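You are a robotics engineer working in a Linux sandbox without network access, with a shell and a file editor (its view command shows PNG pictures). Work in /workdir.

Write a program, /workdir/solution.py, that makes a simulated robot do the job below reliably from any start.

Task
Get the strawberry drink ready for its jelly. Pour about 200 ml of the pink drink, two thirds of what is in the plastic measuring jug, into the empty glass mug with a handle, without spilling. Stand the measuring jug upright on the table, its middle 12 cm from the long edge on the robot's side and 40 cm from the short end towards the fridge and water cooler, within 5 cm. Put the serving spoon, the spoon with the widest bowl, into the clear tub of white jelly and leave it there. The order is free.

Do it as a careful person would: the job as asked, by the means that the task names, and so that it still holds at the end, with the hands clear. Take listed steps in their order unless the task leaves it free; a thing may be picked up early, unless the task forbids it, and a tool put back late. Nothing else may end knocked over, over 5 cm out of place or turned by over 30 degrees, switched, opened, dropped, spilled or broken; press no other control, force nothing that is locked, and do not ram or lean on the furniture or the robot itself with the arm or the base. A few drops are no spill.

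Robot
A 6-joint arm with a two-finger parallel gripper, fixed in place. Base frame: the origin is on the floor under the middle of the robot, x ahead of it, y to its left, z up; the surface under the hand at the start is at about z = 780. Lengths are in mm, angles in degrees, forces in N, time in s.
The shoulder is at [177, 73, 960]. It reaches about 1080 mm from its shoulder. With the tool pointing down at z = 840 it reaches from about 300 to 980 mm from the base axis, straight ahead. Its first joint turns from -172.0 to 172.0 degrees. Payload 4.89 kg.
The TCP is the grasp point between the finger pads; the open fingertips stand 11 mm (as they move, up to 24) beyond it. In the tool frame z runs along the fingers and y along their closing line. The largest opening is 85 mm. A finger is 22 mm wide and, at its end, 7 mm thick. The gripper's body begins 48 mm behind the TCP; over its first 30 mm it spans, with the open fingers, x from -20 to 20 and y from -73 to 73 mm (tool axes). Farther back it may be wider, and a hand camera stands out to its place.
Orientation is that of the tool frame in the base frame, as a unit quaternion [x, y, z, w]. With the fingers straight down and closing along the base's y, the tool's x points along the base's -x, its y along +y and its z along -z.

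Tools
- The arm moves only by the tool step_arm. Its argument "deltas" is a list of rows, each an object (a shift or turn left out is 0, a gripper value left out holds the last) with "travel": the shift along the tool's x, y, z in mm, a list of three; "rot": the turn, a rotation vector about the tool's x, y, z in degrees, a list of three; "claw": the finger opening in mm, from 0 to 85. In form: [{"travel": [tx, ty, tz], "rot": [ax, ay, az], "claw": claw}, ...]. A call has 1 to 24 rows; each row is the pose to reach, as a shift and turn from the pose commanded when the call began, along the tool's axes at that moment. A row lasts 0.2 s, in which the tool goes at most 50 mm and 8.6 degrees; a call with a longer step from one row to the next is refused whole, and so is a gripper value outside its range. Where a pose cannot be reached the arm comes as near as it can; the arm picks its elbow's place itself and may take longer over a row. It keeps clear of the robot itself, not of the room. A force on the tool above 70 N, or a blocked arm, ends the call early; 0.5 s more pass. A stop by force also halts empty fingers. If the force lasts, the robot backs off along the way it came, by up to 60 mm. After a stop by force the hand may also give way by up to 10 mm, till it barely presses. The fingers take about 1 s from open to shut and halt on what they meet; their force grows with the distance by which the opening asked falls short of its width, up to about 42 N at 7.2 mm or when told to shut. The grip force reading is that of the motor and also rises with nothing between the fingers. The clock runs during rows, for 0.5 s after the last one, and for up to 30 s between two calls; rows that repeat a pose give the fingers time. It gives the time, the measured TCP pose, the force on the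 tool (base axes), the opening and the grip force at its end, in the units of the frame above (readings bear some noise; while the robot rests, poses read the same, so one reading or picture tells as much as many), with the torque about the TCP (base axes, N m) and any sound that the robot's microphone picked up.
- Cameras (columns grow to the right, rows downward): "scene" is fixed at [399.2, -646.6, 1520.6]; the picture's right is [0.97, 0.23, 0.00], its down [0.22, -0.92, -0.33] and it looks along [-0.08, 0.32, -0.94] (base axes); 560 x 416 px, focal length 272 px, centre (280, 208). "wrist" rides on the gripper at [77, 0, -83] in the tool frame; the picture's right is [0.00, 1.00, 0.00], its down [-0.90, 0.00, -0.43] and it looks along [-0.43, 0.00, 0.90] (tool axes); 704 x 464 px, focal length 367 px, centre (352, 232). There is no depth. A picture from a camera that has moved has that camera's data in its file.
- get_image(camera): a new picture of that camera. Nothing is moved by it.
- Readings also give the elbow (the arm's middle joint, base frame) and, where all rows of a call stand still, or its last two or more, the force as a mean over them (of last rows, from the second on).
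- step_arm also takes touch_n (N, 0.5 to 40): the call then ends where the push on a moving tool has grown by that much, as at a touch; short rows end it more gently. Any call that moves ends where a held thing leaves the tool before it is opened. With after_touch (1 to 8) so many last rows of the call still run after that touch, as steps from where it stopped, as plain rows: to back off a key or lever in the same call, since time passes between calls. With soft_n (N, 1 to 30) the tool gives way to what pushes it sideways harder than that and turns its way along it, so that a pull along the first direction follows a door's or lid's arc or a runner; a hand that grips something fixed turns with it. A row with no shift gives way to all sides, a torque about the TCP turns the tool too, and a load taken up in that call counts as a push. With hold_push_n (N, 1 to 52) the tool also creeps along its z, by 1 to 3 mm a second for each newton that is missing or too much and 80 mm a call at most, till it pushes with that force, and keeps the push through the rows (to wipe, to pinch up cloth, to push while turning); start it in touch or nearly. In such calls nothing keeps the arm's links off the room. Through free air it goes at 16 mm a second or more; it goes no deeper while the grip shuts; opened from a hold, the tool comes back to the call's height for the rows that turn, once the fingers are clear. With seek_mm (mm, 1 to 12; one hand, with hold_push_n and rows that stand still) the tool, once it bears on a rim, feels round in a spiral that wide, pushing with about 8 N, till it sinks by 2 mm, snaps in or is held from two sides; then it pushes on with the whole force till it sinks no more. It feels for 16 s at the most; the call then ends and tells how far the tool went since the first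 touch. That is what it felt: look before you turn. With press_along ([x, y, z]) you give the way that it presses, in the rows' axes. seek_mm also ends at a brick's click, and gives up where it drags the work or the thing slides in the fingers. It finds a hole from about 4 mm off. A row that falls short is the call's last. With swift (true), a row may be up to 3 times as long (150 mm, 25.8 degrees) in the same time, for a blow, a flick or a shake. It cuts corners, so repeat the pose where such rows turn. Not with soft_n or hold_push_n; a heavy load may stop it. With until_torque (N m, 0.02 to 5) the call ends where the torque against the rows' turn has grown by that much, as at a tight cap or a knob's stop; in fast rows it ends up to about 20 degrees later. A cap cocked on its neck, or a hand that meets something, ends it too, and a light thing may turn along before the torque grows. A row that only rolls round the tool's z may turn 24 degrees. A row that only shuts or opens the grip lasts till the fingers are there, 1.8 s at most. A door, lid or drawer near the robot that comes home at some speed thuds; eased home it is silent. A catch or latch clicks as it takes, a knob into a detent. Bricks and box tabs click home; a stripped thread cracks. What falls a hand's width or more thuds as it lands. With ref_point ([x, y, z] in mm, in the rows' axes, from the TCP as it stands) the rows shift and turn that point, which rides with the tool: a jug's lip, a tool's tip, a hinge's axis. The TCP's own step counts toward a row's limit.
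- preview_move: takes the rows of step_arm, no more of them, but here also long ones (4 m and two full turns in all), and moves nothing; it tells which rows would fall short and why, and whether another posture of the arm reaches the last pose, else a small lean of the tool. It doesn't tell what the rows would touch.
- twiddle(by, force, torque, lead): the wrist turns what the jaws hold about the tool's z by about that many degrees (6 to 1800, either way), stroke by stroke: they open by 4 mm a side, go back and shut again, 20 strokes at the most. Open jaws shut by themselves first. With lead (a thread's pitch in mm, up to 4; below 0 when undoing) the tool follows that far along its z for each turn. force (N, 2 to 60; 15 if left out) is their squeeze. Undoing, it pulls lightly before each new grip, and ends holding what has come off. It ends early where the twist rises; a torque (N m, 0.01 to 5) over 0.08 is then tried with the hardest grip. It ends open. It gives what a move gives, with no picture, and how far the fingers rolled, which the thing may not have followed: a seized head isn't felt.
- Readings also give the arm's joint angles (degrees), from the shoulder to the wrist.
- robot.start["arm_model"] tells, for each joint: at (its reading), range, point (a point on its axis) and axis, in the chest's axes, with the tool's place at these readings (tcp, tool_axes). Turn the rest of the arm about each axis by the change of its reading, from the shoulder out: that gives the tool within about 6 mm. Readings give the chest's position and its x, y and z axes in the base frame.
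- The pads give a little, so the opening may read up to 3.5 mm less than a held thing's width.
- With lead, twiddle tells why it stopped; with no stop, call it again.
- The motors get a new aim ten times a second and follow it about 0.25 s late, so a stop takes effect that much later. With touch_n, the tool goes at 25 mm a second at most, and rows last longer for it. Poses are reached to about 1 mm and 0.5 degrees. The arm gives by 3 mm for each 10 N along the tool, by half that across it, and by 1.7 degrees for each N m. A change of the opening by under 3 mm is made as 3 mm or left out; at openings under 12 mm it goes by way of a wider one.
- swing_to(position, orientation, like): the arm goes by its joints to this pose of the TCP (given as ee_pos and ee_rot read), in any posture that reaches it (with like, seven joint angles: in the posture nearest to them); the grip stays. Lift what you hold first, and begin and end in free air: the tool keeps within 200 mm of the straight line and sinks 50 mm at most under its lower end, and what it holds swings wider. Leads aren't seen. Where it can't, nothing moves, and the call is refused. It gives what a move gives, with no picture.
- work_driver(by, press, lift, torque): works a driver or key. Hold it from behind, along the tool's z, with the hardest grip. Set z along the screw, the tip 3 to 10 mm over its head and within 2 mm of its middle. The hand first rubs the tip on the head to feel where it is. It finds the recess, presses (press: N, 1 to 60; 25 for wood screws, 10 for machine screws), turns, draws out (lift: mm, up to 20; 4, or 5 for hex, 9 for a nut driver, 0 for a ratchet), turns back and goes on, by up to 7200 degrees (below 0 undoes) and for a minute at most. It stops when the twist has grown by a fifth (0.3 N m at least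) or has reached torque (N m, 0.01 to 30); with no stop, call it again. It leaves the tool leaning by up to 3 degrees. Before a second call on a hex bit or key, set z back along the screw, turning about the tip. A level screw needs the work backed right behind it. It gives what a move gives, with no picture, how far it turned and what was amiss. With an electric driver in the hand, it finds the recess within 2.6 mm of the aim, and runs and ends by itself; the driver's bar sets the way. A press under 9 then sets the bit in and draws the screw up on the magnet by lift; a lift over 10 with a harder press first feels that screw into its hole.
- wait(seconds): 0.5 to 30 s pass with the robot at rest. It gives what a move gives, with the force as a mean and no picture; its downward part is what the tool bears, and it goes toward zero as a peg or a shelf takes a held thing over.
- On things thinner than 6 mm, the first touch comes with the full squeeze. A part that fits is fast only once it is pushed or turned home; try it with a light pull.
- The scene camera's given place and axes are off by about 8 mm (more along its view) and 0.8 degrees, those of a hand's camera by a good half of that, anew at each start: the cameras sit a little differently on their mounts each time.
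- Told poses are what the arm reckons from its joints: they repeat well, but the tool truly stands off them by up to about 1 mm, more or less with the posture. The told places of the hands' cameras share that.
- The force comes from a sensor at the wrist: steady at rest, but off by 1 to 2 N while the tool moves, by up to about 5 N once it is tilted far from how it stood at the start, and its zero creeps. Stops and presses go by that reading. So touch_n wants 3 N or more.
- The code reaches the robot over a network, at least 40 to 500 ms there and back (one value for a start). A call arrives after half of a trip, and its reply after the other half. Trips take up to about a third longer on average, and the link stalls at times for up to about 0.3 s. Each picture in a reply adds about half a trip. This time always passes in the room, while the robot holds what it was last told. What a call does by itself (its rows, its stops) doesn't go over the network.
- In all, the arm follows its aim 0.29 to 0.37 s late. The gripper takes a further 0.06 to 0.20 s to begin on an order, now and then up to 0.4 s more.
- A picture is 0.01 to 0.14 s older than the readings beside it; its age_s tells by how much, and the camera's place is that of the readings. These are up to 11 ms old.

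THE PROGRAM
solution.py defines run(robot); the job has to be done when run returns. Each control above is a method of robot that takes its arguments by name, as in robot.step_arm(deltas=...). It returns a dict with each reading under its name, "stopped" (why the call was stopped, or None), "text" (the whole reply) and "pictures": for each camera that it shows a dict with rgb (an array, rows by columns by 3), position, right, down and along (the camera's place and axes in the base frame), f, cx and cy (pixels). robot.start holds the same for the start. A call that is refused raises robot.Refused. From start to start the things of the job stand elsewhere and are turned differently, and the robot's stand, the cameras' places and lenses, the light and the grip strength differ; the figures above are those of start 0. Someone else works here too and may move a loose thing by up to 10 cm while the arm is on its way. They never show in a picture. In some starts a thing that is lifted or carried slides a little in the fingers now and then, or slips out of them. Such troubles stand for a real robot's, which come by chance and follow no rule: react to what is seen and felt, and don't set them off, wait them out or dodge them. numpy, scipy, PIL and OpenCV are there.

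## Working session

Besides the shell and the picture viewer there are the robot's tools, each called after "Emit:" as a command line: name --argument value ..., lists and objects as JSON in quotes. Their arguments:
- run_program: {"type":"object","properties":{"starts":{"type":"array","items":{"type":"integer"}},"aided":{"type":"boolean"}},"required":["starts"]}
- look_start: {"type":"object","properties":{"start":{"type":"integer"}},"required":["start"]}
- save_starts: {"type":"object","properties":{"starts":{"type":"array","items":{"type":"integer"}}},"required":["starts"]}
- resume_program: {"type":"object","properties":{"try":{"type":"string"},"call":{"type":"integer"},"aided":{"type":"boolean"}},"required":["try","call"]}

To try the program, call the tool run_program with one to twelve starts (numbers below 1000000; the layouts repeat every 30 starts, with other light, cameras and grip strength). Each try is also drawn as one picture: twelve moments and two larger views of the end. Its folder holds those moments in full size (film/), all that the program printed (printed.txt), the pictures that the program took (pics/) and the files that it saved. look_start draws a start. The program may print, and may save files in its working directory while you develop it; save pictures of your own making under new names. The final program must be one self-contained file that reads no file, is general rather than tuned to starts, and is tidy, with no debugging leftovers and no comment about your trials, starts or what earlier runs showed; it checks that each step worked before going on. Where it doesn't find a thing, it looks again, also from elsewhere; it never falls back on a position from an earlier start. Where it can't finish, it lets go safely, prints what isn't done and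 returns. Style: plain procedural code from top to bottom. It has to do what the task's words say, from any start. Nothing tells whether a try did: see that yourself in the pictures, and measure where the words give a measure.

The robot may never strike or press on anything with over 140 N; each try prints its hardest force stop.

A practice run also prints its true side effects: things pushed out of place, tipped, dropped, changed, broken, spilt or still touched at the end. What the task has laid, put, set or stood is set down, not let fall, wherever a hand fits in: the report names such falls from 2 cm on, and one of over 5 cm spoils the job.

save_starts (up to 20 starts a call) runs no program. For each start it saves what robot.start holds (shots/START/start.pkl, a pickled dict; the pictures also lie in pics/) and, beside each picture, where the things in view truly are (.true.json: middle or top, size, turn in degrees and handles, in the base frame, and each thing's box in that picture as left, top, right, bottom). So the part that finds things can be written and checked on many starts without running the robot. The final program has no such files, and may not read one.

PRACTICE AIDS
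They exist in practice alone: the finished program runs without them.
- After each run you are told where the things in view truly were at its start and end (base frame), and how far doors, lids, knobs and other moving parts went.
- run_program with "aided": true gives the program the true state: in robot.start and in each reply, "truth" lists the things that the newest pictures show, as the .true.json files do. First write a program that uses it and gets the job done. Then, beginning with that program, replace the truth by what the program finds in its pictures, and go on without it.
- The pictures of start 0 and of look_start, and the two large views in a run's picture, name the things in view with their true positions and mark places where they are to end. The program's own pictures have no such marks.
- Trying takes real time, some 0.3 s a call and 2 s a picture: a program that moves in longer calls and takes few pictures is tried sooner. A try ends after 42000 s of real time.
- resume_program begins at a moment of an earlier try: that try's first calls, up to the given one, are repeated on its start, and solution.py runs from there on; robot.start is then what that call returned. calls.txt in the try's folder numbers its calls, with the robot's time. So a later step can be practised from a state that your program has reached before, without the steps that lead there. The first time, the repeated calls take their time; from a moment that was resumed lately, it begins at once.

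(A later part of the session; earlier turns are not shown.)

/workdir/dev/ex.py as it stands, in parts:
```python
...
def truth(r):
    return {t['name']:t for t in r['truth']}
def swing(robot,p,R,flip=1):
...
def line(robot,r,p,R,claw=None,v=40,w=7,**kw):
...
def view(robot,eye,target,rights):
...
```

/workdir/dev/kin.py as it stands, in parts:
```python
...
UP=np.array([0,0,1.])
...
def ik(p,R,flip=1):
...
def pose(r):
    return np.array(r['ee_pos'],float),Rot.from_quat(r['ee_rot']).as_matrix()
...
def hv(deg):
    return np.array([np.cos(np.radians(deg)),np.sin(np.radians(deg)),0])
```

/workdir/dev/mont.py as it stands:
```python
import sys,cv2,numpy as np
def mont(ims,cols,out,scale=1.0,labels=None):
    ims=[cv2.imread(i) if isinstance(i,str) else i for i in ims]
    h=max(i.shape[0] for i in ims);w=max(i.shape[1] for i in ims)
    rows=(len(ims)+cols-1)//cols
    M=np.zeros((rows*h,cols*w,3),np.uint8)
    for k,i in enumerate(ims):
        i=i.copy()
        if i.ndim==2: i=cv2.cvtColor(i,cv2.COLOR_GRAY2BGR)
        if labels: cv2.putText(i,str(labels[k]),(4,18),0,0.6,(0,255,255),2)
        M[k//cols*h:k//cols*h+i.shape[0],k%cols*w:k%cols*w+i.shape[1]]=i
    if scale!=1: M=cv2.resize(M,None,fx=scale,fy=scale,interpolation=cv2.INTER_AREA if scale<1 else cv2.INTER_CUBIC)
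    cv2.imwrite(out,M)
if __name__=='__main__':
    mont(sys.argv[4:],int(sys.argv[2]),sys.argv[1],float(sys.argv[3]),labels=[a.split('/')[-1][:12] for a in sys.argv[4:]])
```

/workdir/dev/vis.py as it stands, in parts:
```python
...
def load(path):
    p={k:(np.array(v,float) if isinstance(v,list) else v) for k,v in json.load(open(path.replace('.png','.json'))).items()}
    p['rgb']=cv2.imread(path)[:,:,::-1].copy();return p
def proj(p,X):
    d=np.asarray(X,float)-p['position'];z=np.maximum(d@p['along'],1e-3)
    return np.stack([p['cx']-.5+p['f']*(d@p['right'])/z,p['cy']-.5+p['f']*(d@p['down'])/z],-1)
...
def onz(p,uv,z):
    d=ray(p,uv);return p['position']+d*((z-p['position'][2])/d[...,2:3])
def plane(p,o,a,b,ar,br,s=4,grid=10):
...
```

View /workdir/view/a.png

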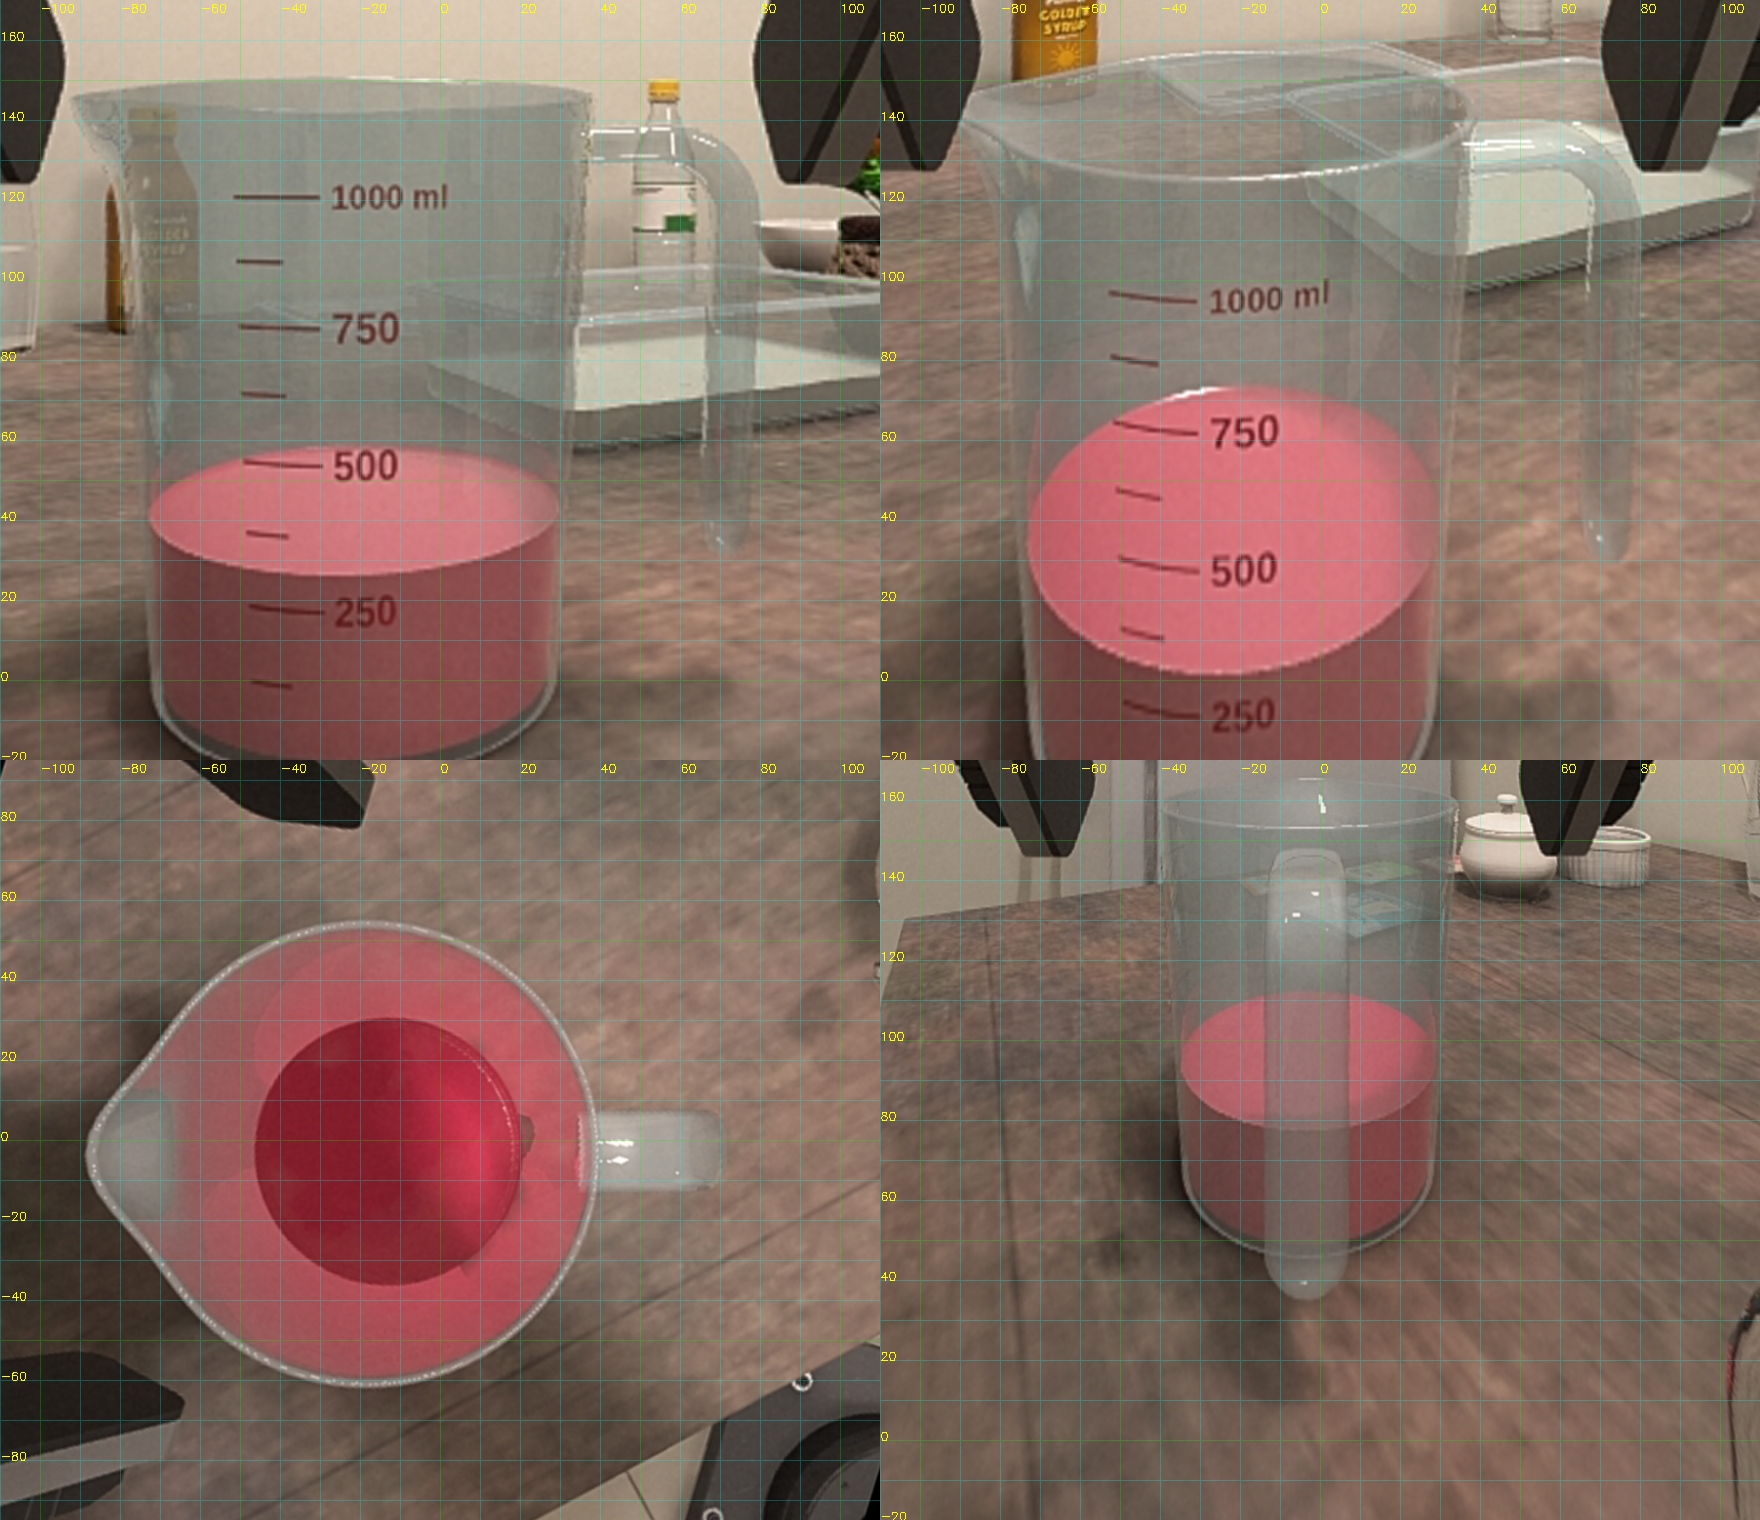

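```bash
cd /workdir && cat > dev/cal.py <<'E'
from vis import *
from scipy.optimize import least_squares
import glob,itertools
TZ=780.
def finger_mask(shape):
    m=np.ones(shape[:2],np.uint8)
    cv2.fillPoly(m,[np.array([[0,405],[90,380],[185,295],[250,290],[250,360],[220,464],[0,464]]),np.array([[704,405],[640,380],[530,295],[470,290],[470,360],[510,464],[704,464]])],0)
    return m
def ortho(p,x0,y0,w,h,s=1.5):
    X,Y=np.meshgrid(x0+s*np.arange(w),y0+s*np.arange(h))
    P=np.stack([X,Y,np.full_like(X,TZ)],-1)
    uv=proj(p,P).astype(np.float32)
    g=np.log(p['rgb'].astype(np.float32).mean(2)+8)
    im=cv2.remap(cv2.GaussianBlur(g,(0,0),.7),uv[...,0],uv[...,1],cv2.INTER_LINEAR)
    m=cv2.remap(finger_mask(g.shape),uv[...,0],uv[...,1],cv2.INTER_NEAREST)
    d=P-p['position'];m[-d[...,2]/np.linalg.norm(d,axis=-1)<.45]=0
    return cv2.GaussianBlur(im,(0,0),.8)-cv2.GaussianBlur(im,(0,0),4),m
def matches(ps,s=1.5,H=14,S=10):
    x0,y0,w,h=-200,-1100,850,850
    O=[ortho(p,x0,y0,w,h,s) for p in ps]
    E=[cv2.erode(m,np.ones((2*(H+S)+1,)*2,np.uint8),borderValue=0) for _,m in O]
    out=[]
    for i,j in itertools.combinations(range(len(ps)),2):
        both=(E[i]&E[j])[::24,::24]
        for r,c in zip(*np.nonzero(both)):
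            r*=24;c*=24
            a=O[i][0][r-H:r+H+1,c-H:c+H+1];b=O[j][0][r-H-S:r+H+S+1,c-H-S:c+H+S+1]
            if a.std()>.05:continue
            n=cv2.matchTemplate(b,a,cv2.TM_CCOEFF_NORMED);_,v,_,(u,t)=cv2.minMaxLoc(n)
            if v<.7 or not(0<u<2*S and 0<t<2*S):continue
            du=.5*(n[t,u-1]-n[t,u+1])/(n[t,u-1]-2*v+n[t,u+1]);dv=.5*(n[t-1,u]-n[t+1,u])/(n[t-1,u]-2*v+n[t+1,u])
            A=np.array([x0+s*c,y0+s*r,TZ]);B=A+[s*(u+du-S),s*(t+dv-S),0]
            out.append((i,j,*proj(ps[i],A),*proj(ps[j],B)))
    return np.array(out)
def corr(p,x):
    C=np.column_stack([p['right'],p['down'],p['along']]);C=Rot.from_matrix(C).as_matrix();C2=C@Rot.from_rotvec(np.radians(x[3:6])).as_matrix()
    q=dict(p,position=p['position']+C@x[:3],right=C2[:,0],down=C2[:,1],along=C2[:,2])
    if len(x)>6:q['f']=p['f']*(1+x[6]/100)
    return q
def solve(ps,M,n=6):
    def res(x):
        qs=[corr(p,x) for p in ps];A=np.zeros((len(M),3));B=A.copy()
        k1=x[7] if n>7 else 0;Z=TZ+(x[8] if n>8 else 0)
        def und(q,uv):
            c=np.array([q['cx']-.5,q['cy']-.5]);d=uv-c;return c+d*(1+k1/100*(d**2).sum(1,keepdims=True)/q['f']**2)
        for k,q in enumerate(qs):
            a=M[:,0]==k;b=M[:,1]==k
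            A[a]=onz(q,und(q,M[a,2:4]),Z);B[b]=onz(q,und(q,M[b,4:6]),Z)
        return (A-B)[:,:2].ravel()
    r=least_squares(res,np.zeros(n),loss='cauchy',f_scale=1.)
    return r.x,np.median(np.abs(res(np.zeros(n)))),np.median(np.abs(r.fun))
if __name__=='__main__':
    import sys
    ps=[load(f) for f in sorted(glob.glob(sys.argv[1]+'/pics/*wrist.png'))]
    M=matches(ps);print(len(M))
    for n in (6,7,8,9):print(*[np.round(v,2) for v in solve(ps,M,n)])
E
cd dev && time python3 cal.py ../runs/003_start0
```

```text
1336
[-1.79 -2.02 -4.16 -0.18 -0.57  0.2 ] 3.03 0.24
[-1.81 -1.99 -3.93 -0.18 -0.57  0.2  -0.06] 3.03 0.24
[-1.79 -1.95 -3.96 -0.17 -0.57  0.2  -0.1  -0.1 ] 3.03 0.24
[-1.79 -1.98 -3.98 -0.17 -0.57  0.2  -0.09 -0.1  -0.02] 3.03 0.24
real	0m3.456s
user	0m4.093s
sys	0m0.358s
```

```bash
cd /workdir && python3 -c "
import sys;sys.path.insert(0,'dev')
from cal import *
X=np.array([-1.79,-2.02,-4.16,-0.18,-0.57,0.2])
L=lambda n:corr(load(f'runs/003_start0/pics/{n:03d}_wrist.png'),X)
h=hv(-163);c=np.array([700,-307,780.])-h*19
ims=[plane(L(n),c,h,UP,(-100,120),(-20,170),4) for n in (14,11)]
ims+=[plane(L(2),c+[0,0,z],h,hv(-73),(-100,120),(-95,95),4) for z in (145,)]
ims+=[plane(L(7),c+h*97,hv(-73),UP,(-110,110),(-20,170),4)]
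mont(ims,2,'view/a.png')
h=hv(59);c=np.array([525,-467,780.])-h*24.5
ims=[plane(L(23),c+[0,0,132],h,hv(149),(-100,120),(-95,95),4),plane(L(28),c,h,UP,(-100,120),(-20,170),4)]
h=hv(43);c=np.array([666,-644,780.])
ims+=[plane(L(33),c+[0,0,64],h,hv(133),(-147,146),(-126,126),3),plane(L(33),c+[0,0,25],h,hv(133),(-147,146),(-126,126),3)]
mont(ims,2,'view/b.png')
h=hv(74);c=np.array([170,-806,780.])
ims=[plane(L(37),c,h,UP,(-150,150),(-30,50),5),plane(L(35),c,h,UP,(-150,150),(-30,50),5),plane(L(40),c+[0,0,10],h,hv(164),(-150,150),(-40,40),5),plane(L(35),c+[0,0,10],h,hv(164),(-150,150),(-40,40),5)]
mont(ims,1,'view/c.png')
"
```

```text
(no output)
```

View /workdir/view/a.png

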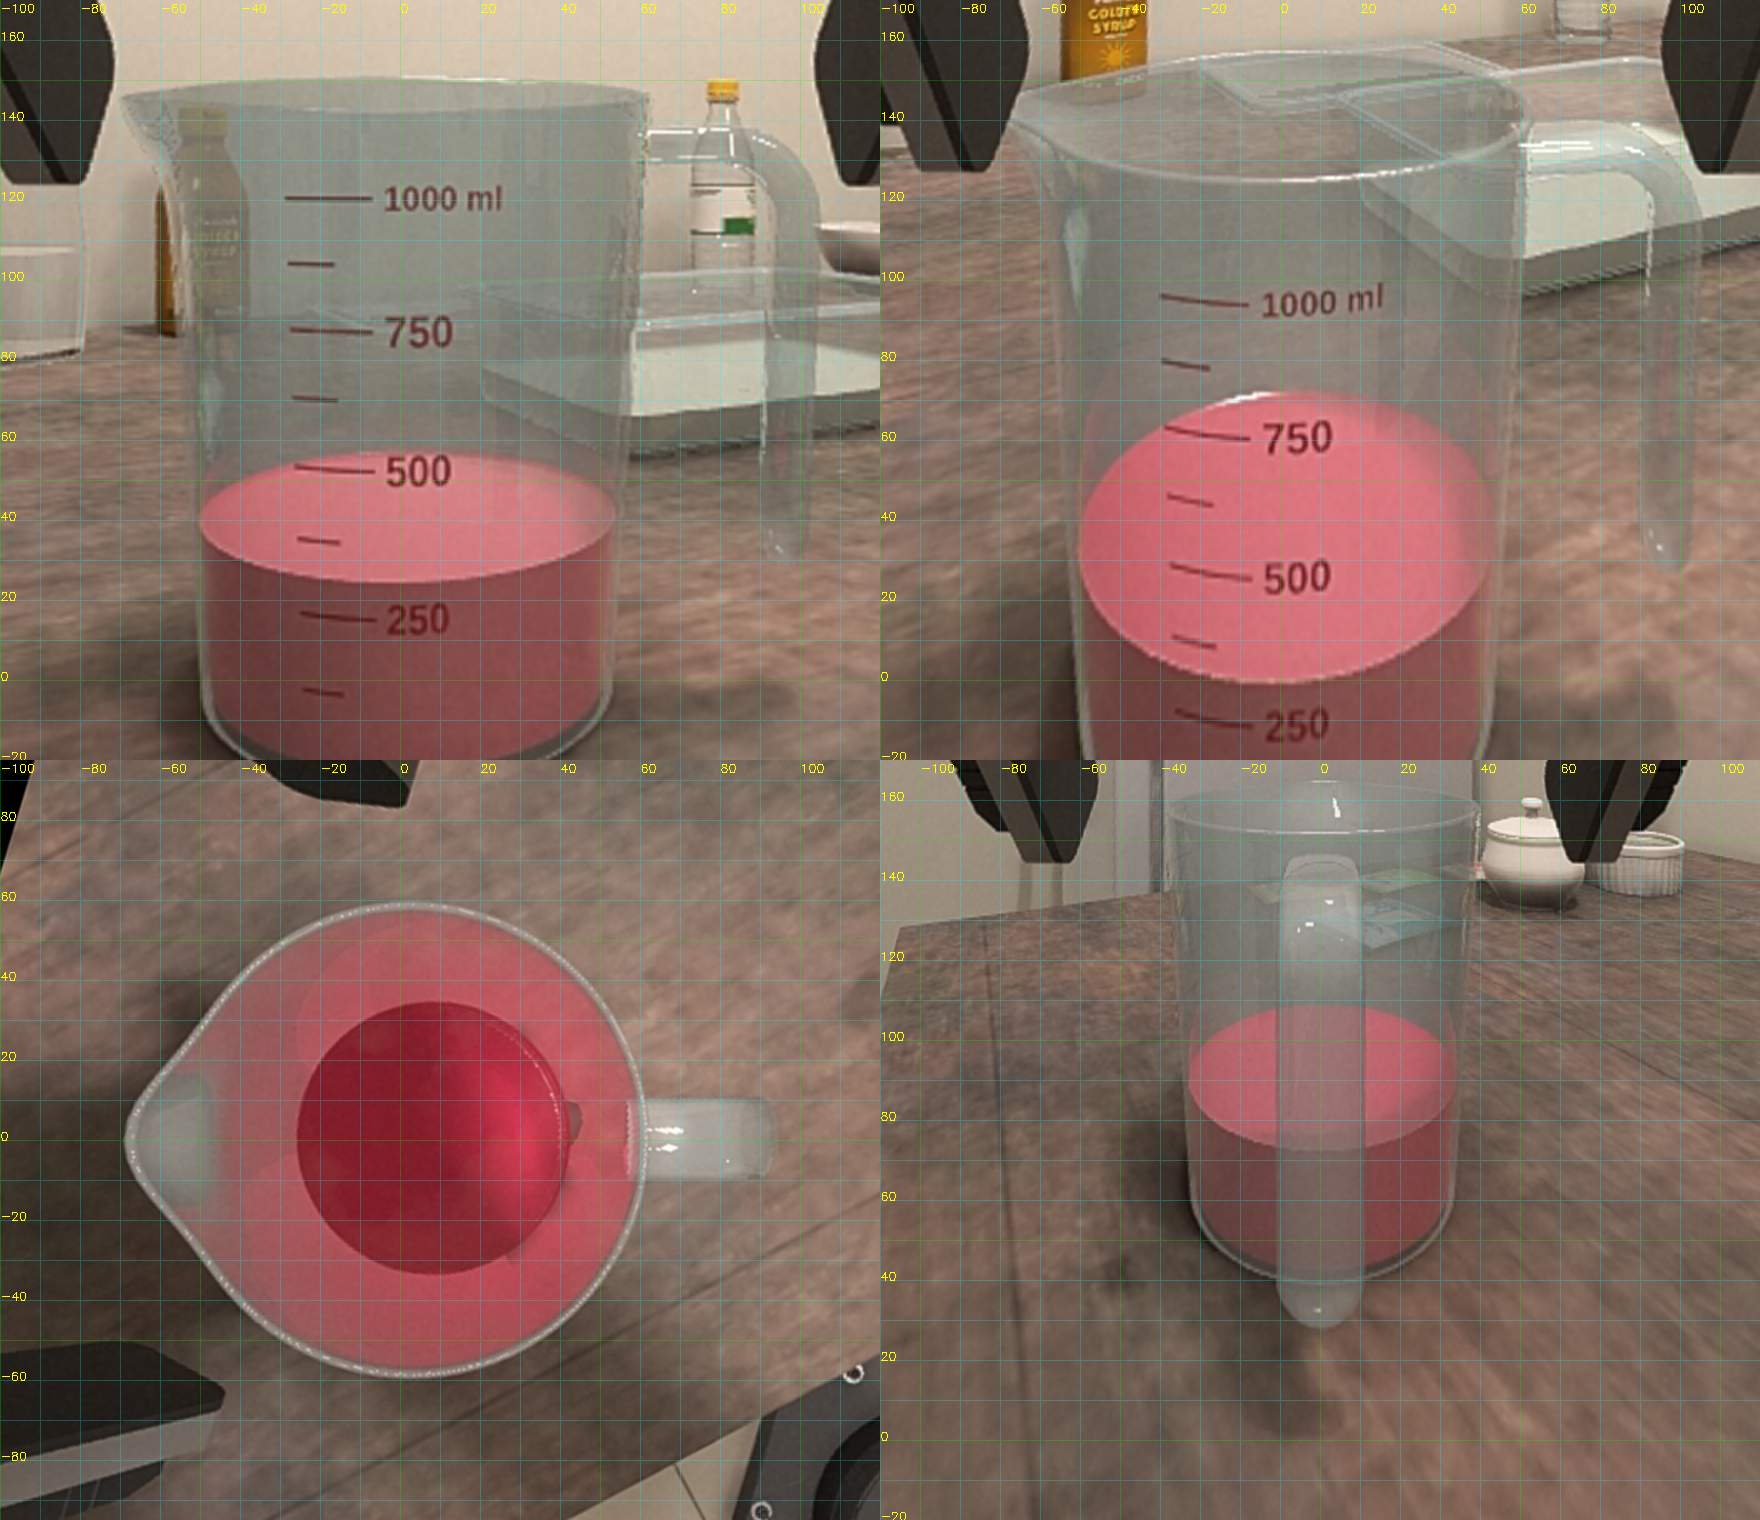

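View /workdir/view/b.png

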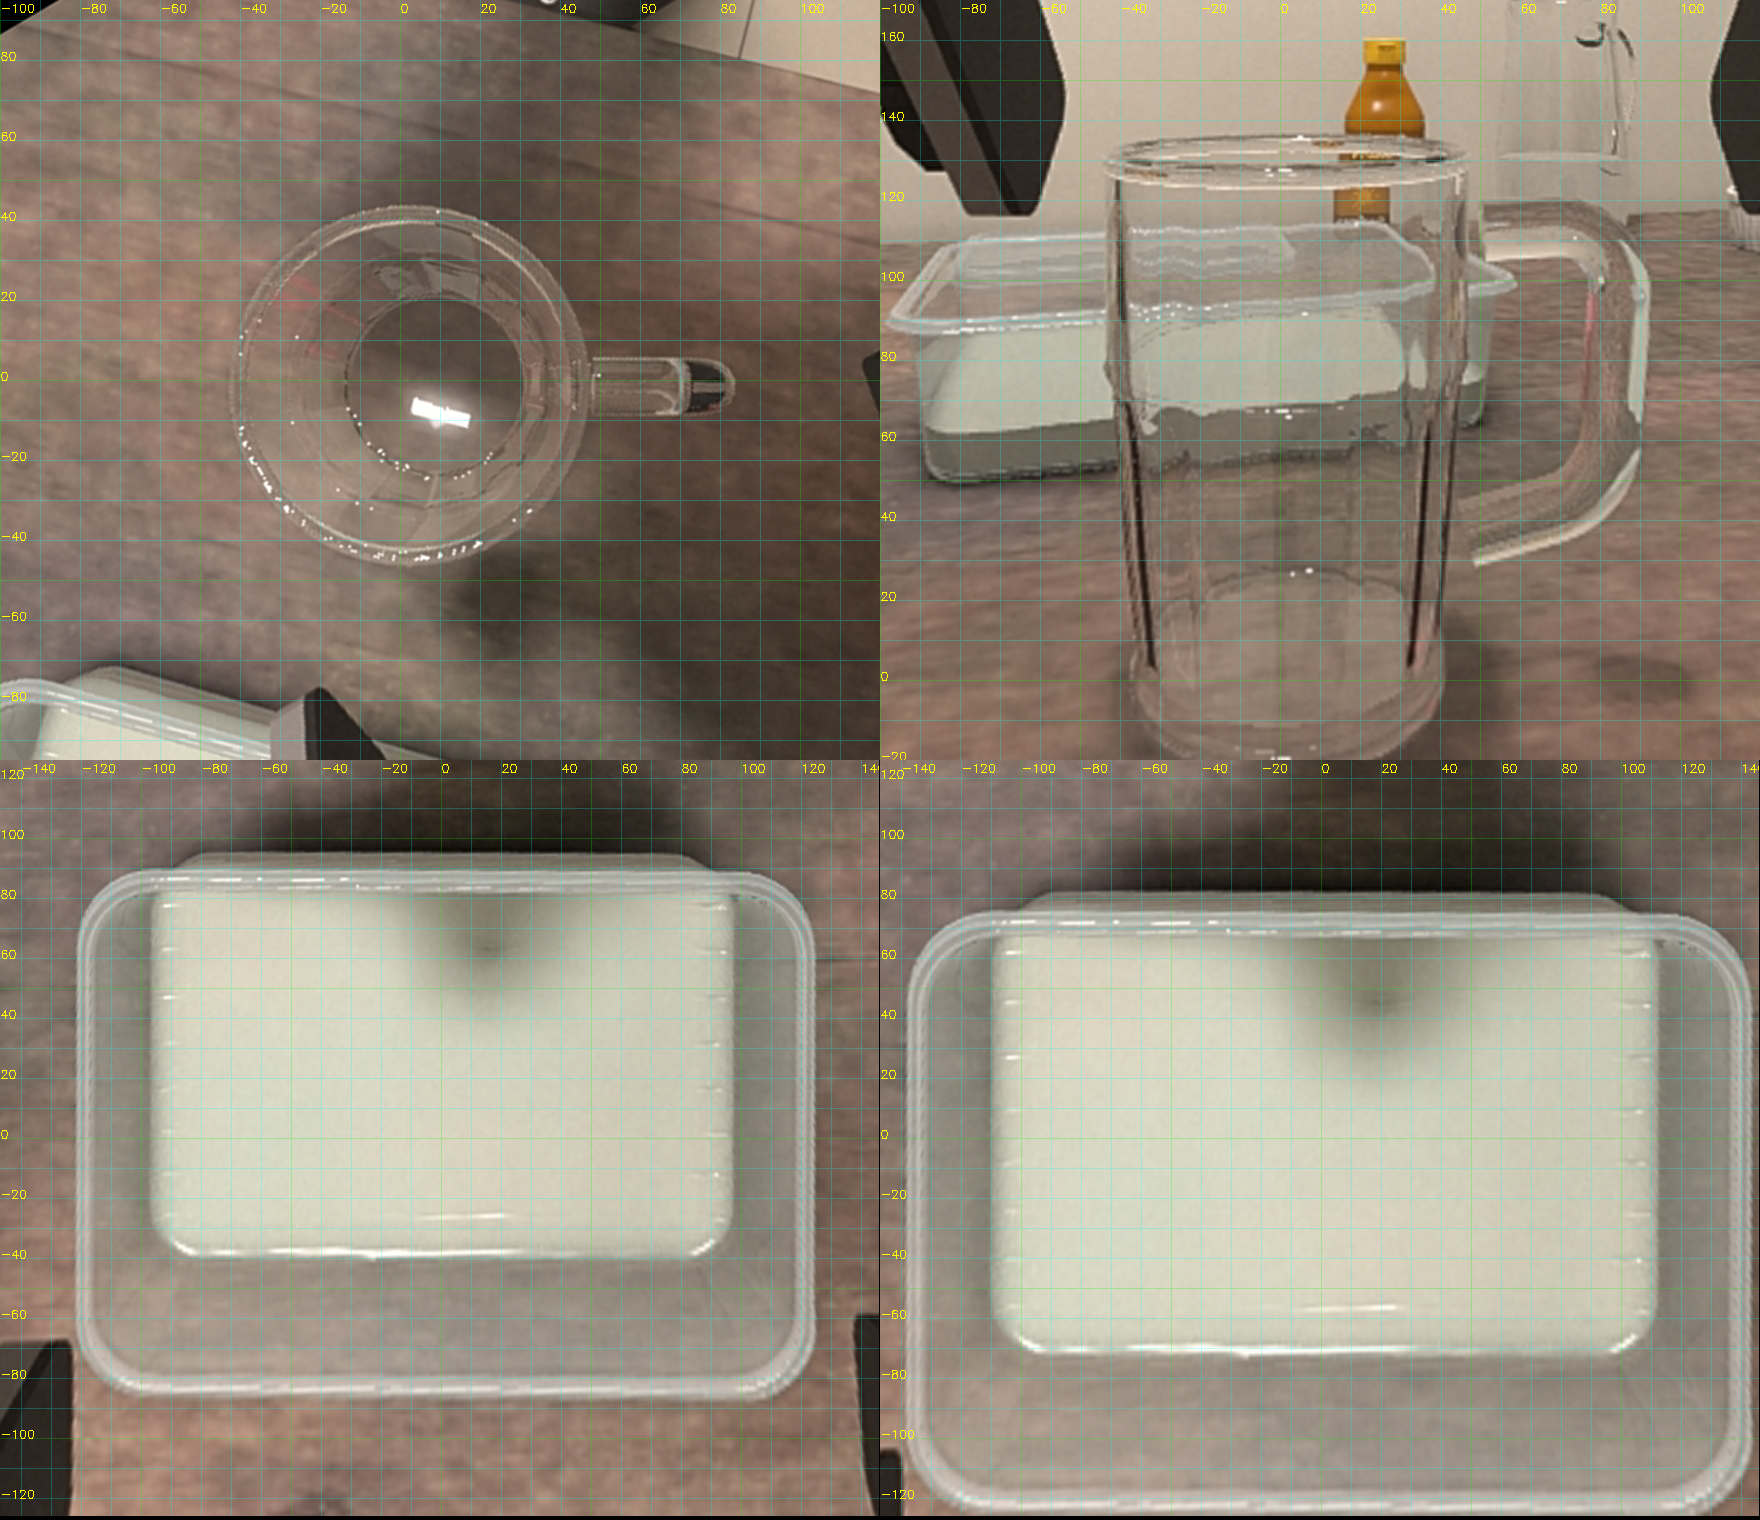

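View /workdir/view/c.png

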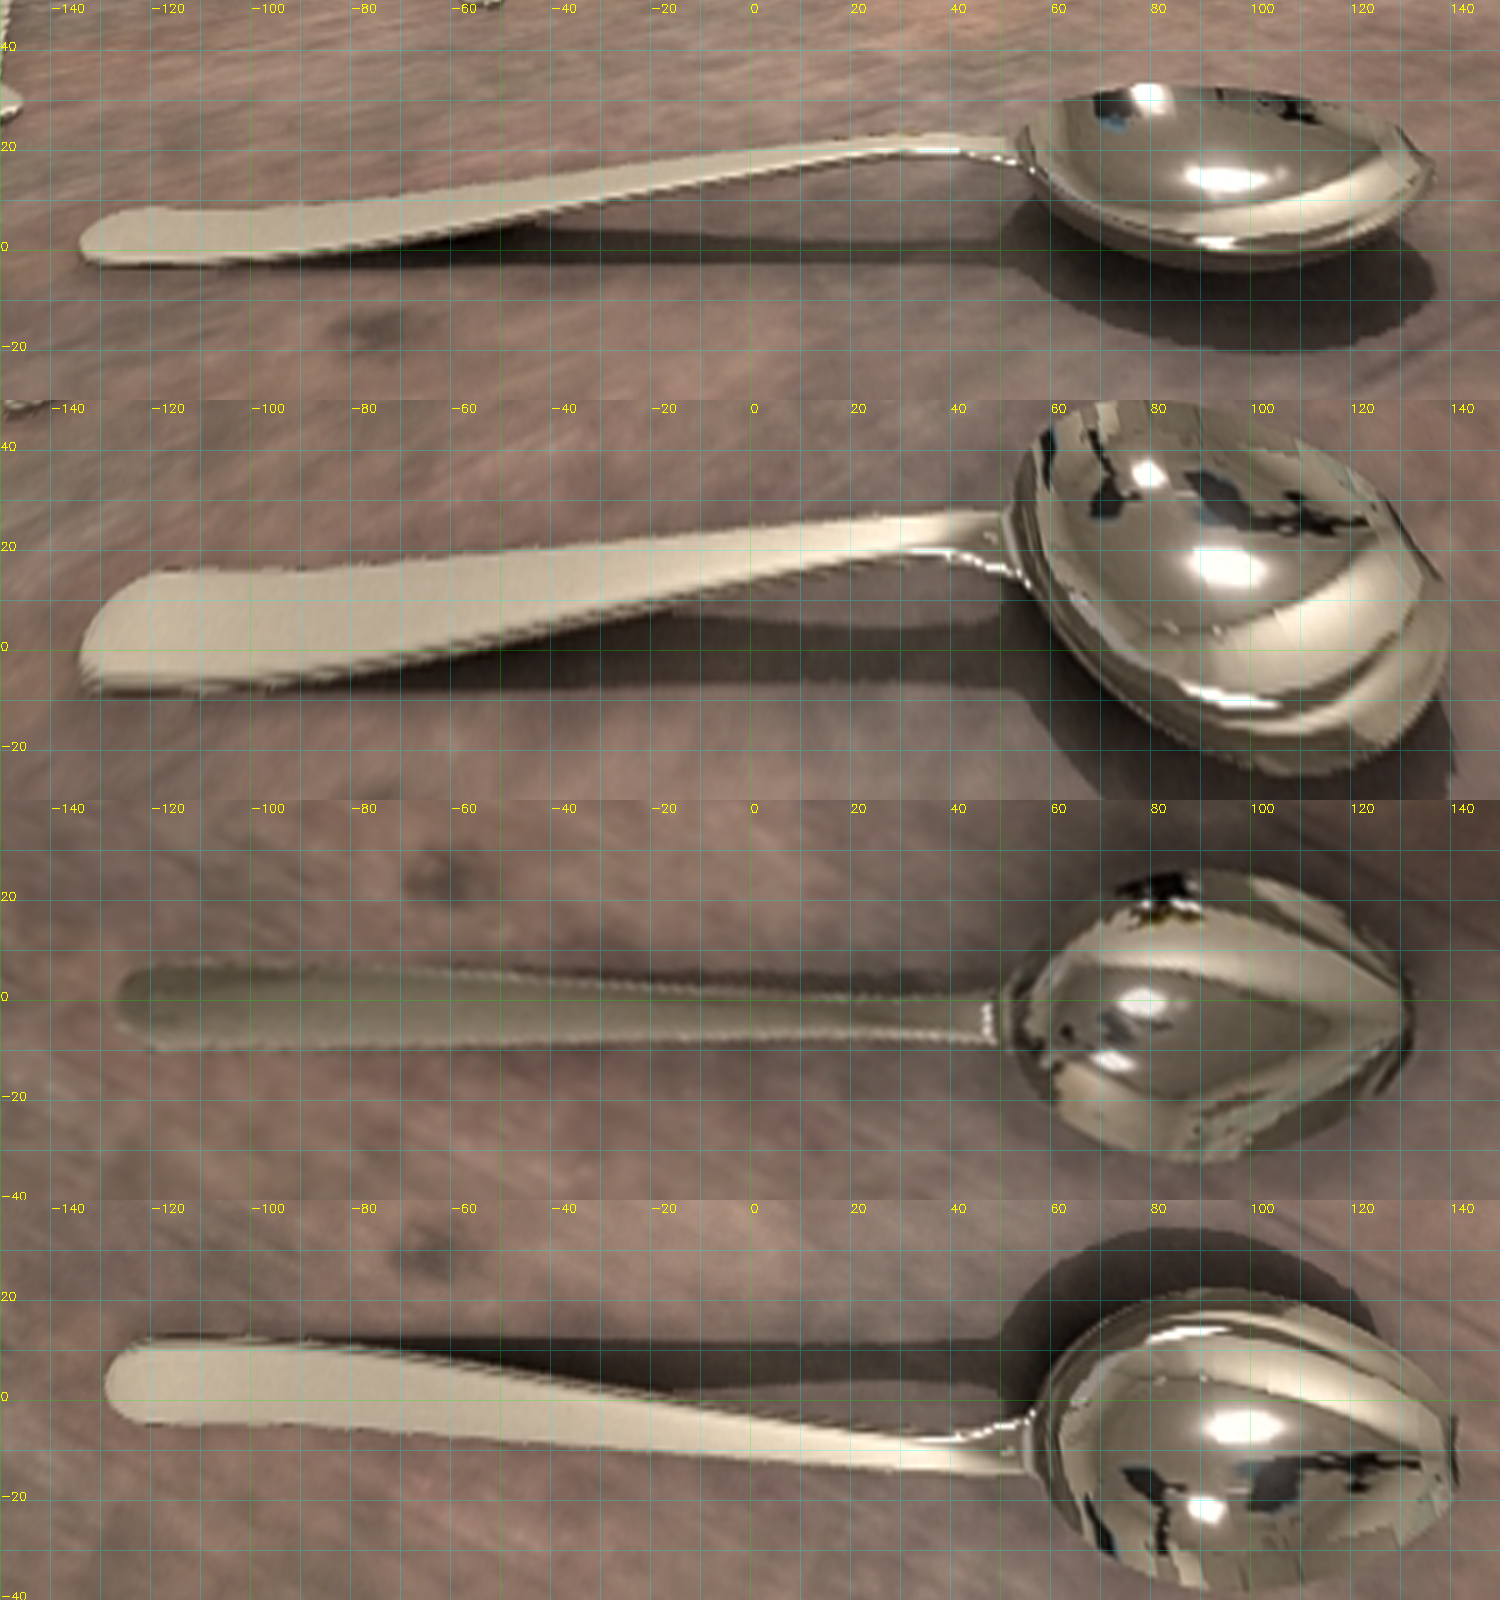

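```bash
cd /workdir && cat >> dev/ex.py <<'E'
def RZ(d):return Rot.from_euler('z',d,degrees=True).as_matrix()
def RY(d):return Rot.from_euler('y',d,degrees=True).as_matrix()
def path(robot,r,poses,claw=None,**kw):
    for i in range(0,len(poses),24):
        p0,R0=pose(r)
        rows=[{'travel':(R0.T@(p-p0)).tolist(),'rot':np.degrees(Rot.from_matrix(R0.T@R).as_rotvec()).tolist()} for p,R in poses[i:i+24]]
        if claw is not None:
            for x in rows:x['claw']=claw
        r=robot.step_arm(deltas=rows,**kw)
        if r['stopped']:print('STOP',r['stopped']);break
    return r
def show(tag,r):
    print(tag,r['time'],r['ee_pos'],'F',r.get('mean force',r['wrist_force']),'T',r['torque'],'w',r['gripper_width'],r['grip_force'],r['joint angles'],[l for l in r['text'].split('\n') if 'sound' in l or 'hear' in l])
def tshow(r,names=('measuring jug',)):
    T=truth(r)
    for n in names:
        if n in T:print('   ',T[n])
E
cat > solution.py <<'E'
import sys,os,pickle
sys.path.insert(0,'/workdir/dev')
from ex import *
def run(robot):
    T=truth(robot.start)
    jy=T['measuring jug']['yaw'];j=np.array(T['measuring jug']['centre'])-16.5*hv(jy);j[2]=780
    my=T['glass mug']['yaw'];m=np.array(T['glass mug']['centre'])-24*hv(my);m[2]=912
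    lam=15
    Gp=np.array([95,0,95.]);GR=RY(lam)@np.diag([1,-1,-1.])
    tool=lambda o,R:(o+R@Gp,R@GR)
    p,R=tool(j,RZ(jy))
    r=swing(robot,p-R[:,2]*130,R)
    robot.get_image(camera='wrist')
    r=line(robot,r,p,R,claw=60,v=20);show('at',r)
    robot.get_image(camera='wrist')
    r=robot.wait(seconds=2);show('tare',r)
    r=robot.step_arm(deltas=[{'claw':0}]);show('shut',r)
    robot.get_image(camera='wrist')
    r=line(robot,r,p+UP*30,R,v=8);show('lift',r)
    tshow(robot.get_image(camera='wrist'))
    for i in range(6):
        r=robot.wait(seconds=2);show('hold',r)
    tshow(robot.get_image(camera='wrist'))
    r=line(robot,r,p+UP*170,R,v=20);show('lift',r)
    LIP=np.array([-70,0,145.])
    az=35   # handle direction
    def at(th,back,up):
        Rj=RZ(az)@RY(-th);lip=m+hv(az)*back+UP*up
        return tool(lip-Rj@LIP,Rj)
    print(ik(*at(0,12,180)),ik(*at(55,12,35)),ik(*at(80,12,15)))
    r=line(robot,r,*at(0,12,180),v=20,w=5);show('over',r)
    tshow(robot.get_image(camera='wrist'))
    r=robot.wait(seconds=2);show('upright',r)
    up=lambda th:np.interp(th,[0,30,55,65,75],[180,120,40,25,15])
    r=path(robot,r,[at(t,12,up(t)) for t in np.linspace(0,55,24)])
    r=robot.wait(seconds=2);show('ref',r)
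    r=robot.wait(seconds=2);show('ref',r)
    tshow(robot.get_image(camera='wrist'))
    for th in [62,65,68,71,73,75,77]:
        r=path(robot,r,[at(t,12,up(t)) for t in np.linspace(55,th,20)])
        for i in range(3):
            r=robot.wait(seconds=1);show(f' th {th}',r)
        tshow(robot.get_image(camera='scene'))
        r=path(robot,r,[at(t,12,up(t)) for t in np.linspace(th,55,10)])
        r=robot.wait(seconds=2);show('ref',r)
    r=path(robot,r,[at(t,12,up(t)) for t in np.linspace(55,0,24)])
    r=robot.wait(seconds=2);show('upright',r)
    tshow(robot.get_image(camera='wrist'))
    r=line(robot,r,p+UP*170,R,v=20,w=5)
    r=line(robot,r,p+UP*10,R,v=20)
    r=robot.wait(seconds=2);show('low',r)
    r=line(robot,r,p-UP*3,R,v=2,touch_n=3);show('down',r)
    r=robot.step_arm(deltas=[{'claw':60}]);show('open',r)
    r=robot.wait(seconds=2);show('tare',r)
    r=line(robot,r,p-R[:,2]*130,R,claw=85,v=20)
    a=107;el=12;c=j+UP*70
    view(robot,c+270*(hv(a)*np.cos(np.radians(el))+UP*np.sin(np.radians(el))),c,[hv(a-90),hv(a+90)])
    view(robot,j+[-100,0,400],j,[hv(90)])
    a=149;el=20;c=m-UP*66
    view(robot,c+260*(hv(a)*np.cos(np.radians(el))+UP*np.sin(np.radians(el))),c,[hv(a-90),hv(a+90)])
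    view(robot,m+[0,0,250],m,[hv(90)])
E
```

```text
(no output)
```

Emit:
run_program --starts '[0]' --aided true

```text
start 0: the program ran to its end; ended at 193 s after 93 calls; force stops 1, the hardest at 73 N; side effects: measuring jug tipped; spilled 297 ml or g; something was spilt; picture: runs/004_start0/film.png
truly, at the start (base frame, mm): measuring jug middle [700.0, -307.0, 852.0], turned -163.0 degrees; glass mug middle [525.0, -467.0, 846.0], turned 59.0 degrees; table front strip top [442.0, -513.0, 780.0], turned -135.0 degrees; serving spoon middle [170.0, -806.0, 791.0], turned 74.0 degrees; clear plastic tub middle [666.0, -644.0, 812.0], turned 43.0 degrees
truly, at the end (base frame, mm): measuring jug middle [765.0, -437.0, 828.0], turned -76.0 degrees; glass mug middle [521.0, -471.0, 846.0], turned 62.0 degrees; table front strip top [442.0, -513.0, 780.0], turned -135.0 degrees; serving spoon middle [170.0, -806.0, 791.0], turned 74.0 degrees; clear plastic tub middle [666.0, -644.0, 812.0], turned 43.0 degrees; coconut jelly middle [667.0, -645.0, 790.0]; artificial flower bunch middle [496.0, -839.0, 877.0], turned -135.0 degrees; woven flower basket middle [511.0, -843.0, 826.0], turned -135.0 degrees
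4.7, 0.0, 82.3, 85.7, 32.7, 65.0] []
    {'name': 'measuring jug', 'centre': [659.0, -385.0, 1010.0], 'size': [173.0, 120.0, 145.0], 'yaw': -146.0, 'tilt': 132, 'foot_top_z': [897.0, 1123.0], 'handles': [[610.0, -419.0, 1065.0]]}
ref 137.8 [633.4, -402.9, 1058.4] F [-0.07, -0.11, -0.14] T [-0.11, 0.21, 0.12] w 22.1 41.3 [-59.5, 23.7, 0.0, 81.0, 101.2, 50.1, 84.6] []
 th 77 144.0 [593.3, -432.0, 1076.3] F [-0.03, -0.03, 0.06] T [-0.17, 0.3, 0.16] w 22.1 42.0 [-68.8, 25.1, 0.0, 81.8, 82.7, 31.1, 62.3] []
 th 77 145.6 [593.3, -431.9, 1076.3] F [-0.03, -0.05, 0.07] T [-0.18, 0.32, 0.16] w 22.1 41.9 [-68.8, 25.1, 0.0, 81.8, 82.7, 31.1, 62.3] []
 th 77 147.1 [593.3, -432.0, 1076.3] F [-0.03, -0.06, 0.07] T [-0.22, 0.31, 0.08] w 22.1 41.7 [-68.8, 25.1, 0.0, 81.8, 82.7, 31.1, 62.3] []
    {'name': 'measuring jug', 'centre': [658.0, -388.0, 1016.0], 'size': [173.0, 120.0, 145.0], 'yaw': -145.0, 'tilt': 134, 'foot_top_z': [903.0, 1129.0], 'handles': [[607.0, -422.0, 1068.0]]}
ref 152.6 [633.5, -402.5, 1059.4] F [-0.07, -0.43, -0.45] T [-0.15, 0.2, 0.11] w 22.1 42.2 [-59.5, 23.6, 0.0, 81.2, 101.3, 49.8, 84.2] []
upright 160.7 [657.6, -385.8, 1041.6] F [-0.13, 0.16, -1.07] T [0.01, -0.04, 0.0] w 22.1 41.6 [-38.9, 33.5, 0.0, 61.0, 90.2, 104.2, 106.5] []
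    {'name': 'measuring jug', 'centre': [624.0, -410.0, 951.0], 'size': [173.0, 120.0, 145.0], 'yaw': 35.0, 'tilt': 58, 'foot_top_z': [839.0, 1063.0], 'handles': [[654.0, -388.0, 1023.0]]}
STOP stopped in row 8: the force on the tool passed its limit at 73 N (the readings are from after the stop); the commanded pose is now the measured one
low 173.8 [624.7, -334.5, 936.5] F [0.15, 0.2, -0.02] T [0.02, 0.11, 0.05] w 21.6 41.5 [-47.4, 22.1, 0.0, 97.9, 127.2, 76.7, -63.7] []
STOP stopped in row 3: the force on the tool changed by as much as was asked; the commanded pose now lies on the row's line, as far along as the tool got
down 174.9 [624.6, -334.5, 936.5] F [0.4, 0.0, 1.1] T [0.01, 0.13, 0.07] w 21.6 41.8 [-47.5, 22.1, 0.0, 98.0, 127.3, 76.6, -63.7] []
open 176.5 [624.6, -334.5, 936.5] F [0.28, -0.05, 0.69] T [-0.04, 0.09, 0.04] w 60.9 0.1 [-47.5, 22.1, 0.0, 98.0, 127.3, 76.6, -63.7] []
tare 179.0 [624.6, -334.5, 936.5] F [0.27, -0.03, 0.68] T [-0.02, 0.09, 0.05] w 60.9 0.0 [-47.5, 22.1, 0.0, 98.0, 127.3, 76.6, -63.7] []
view [639. -50. 906.] [ 716. -302.  850.] 183.8
view [ 616. -302. 1180.] [ 716. -302.  780.] 186.7
view [ 303. -362.  935.] [ 513. -488.  846.] 189.7
view [ 513. -488. 1162.] [ 513. -488.  912.] 192.9
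```

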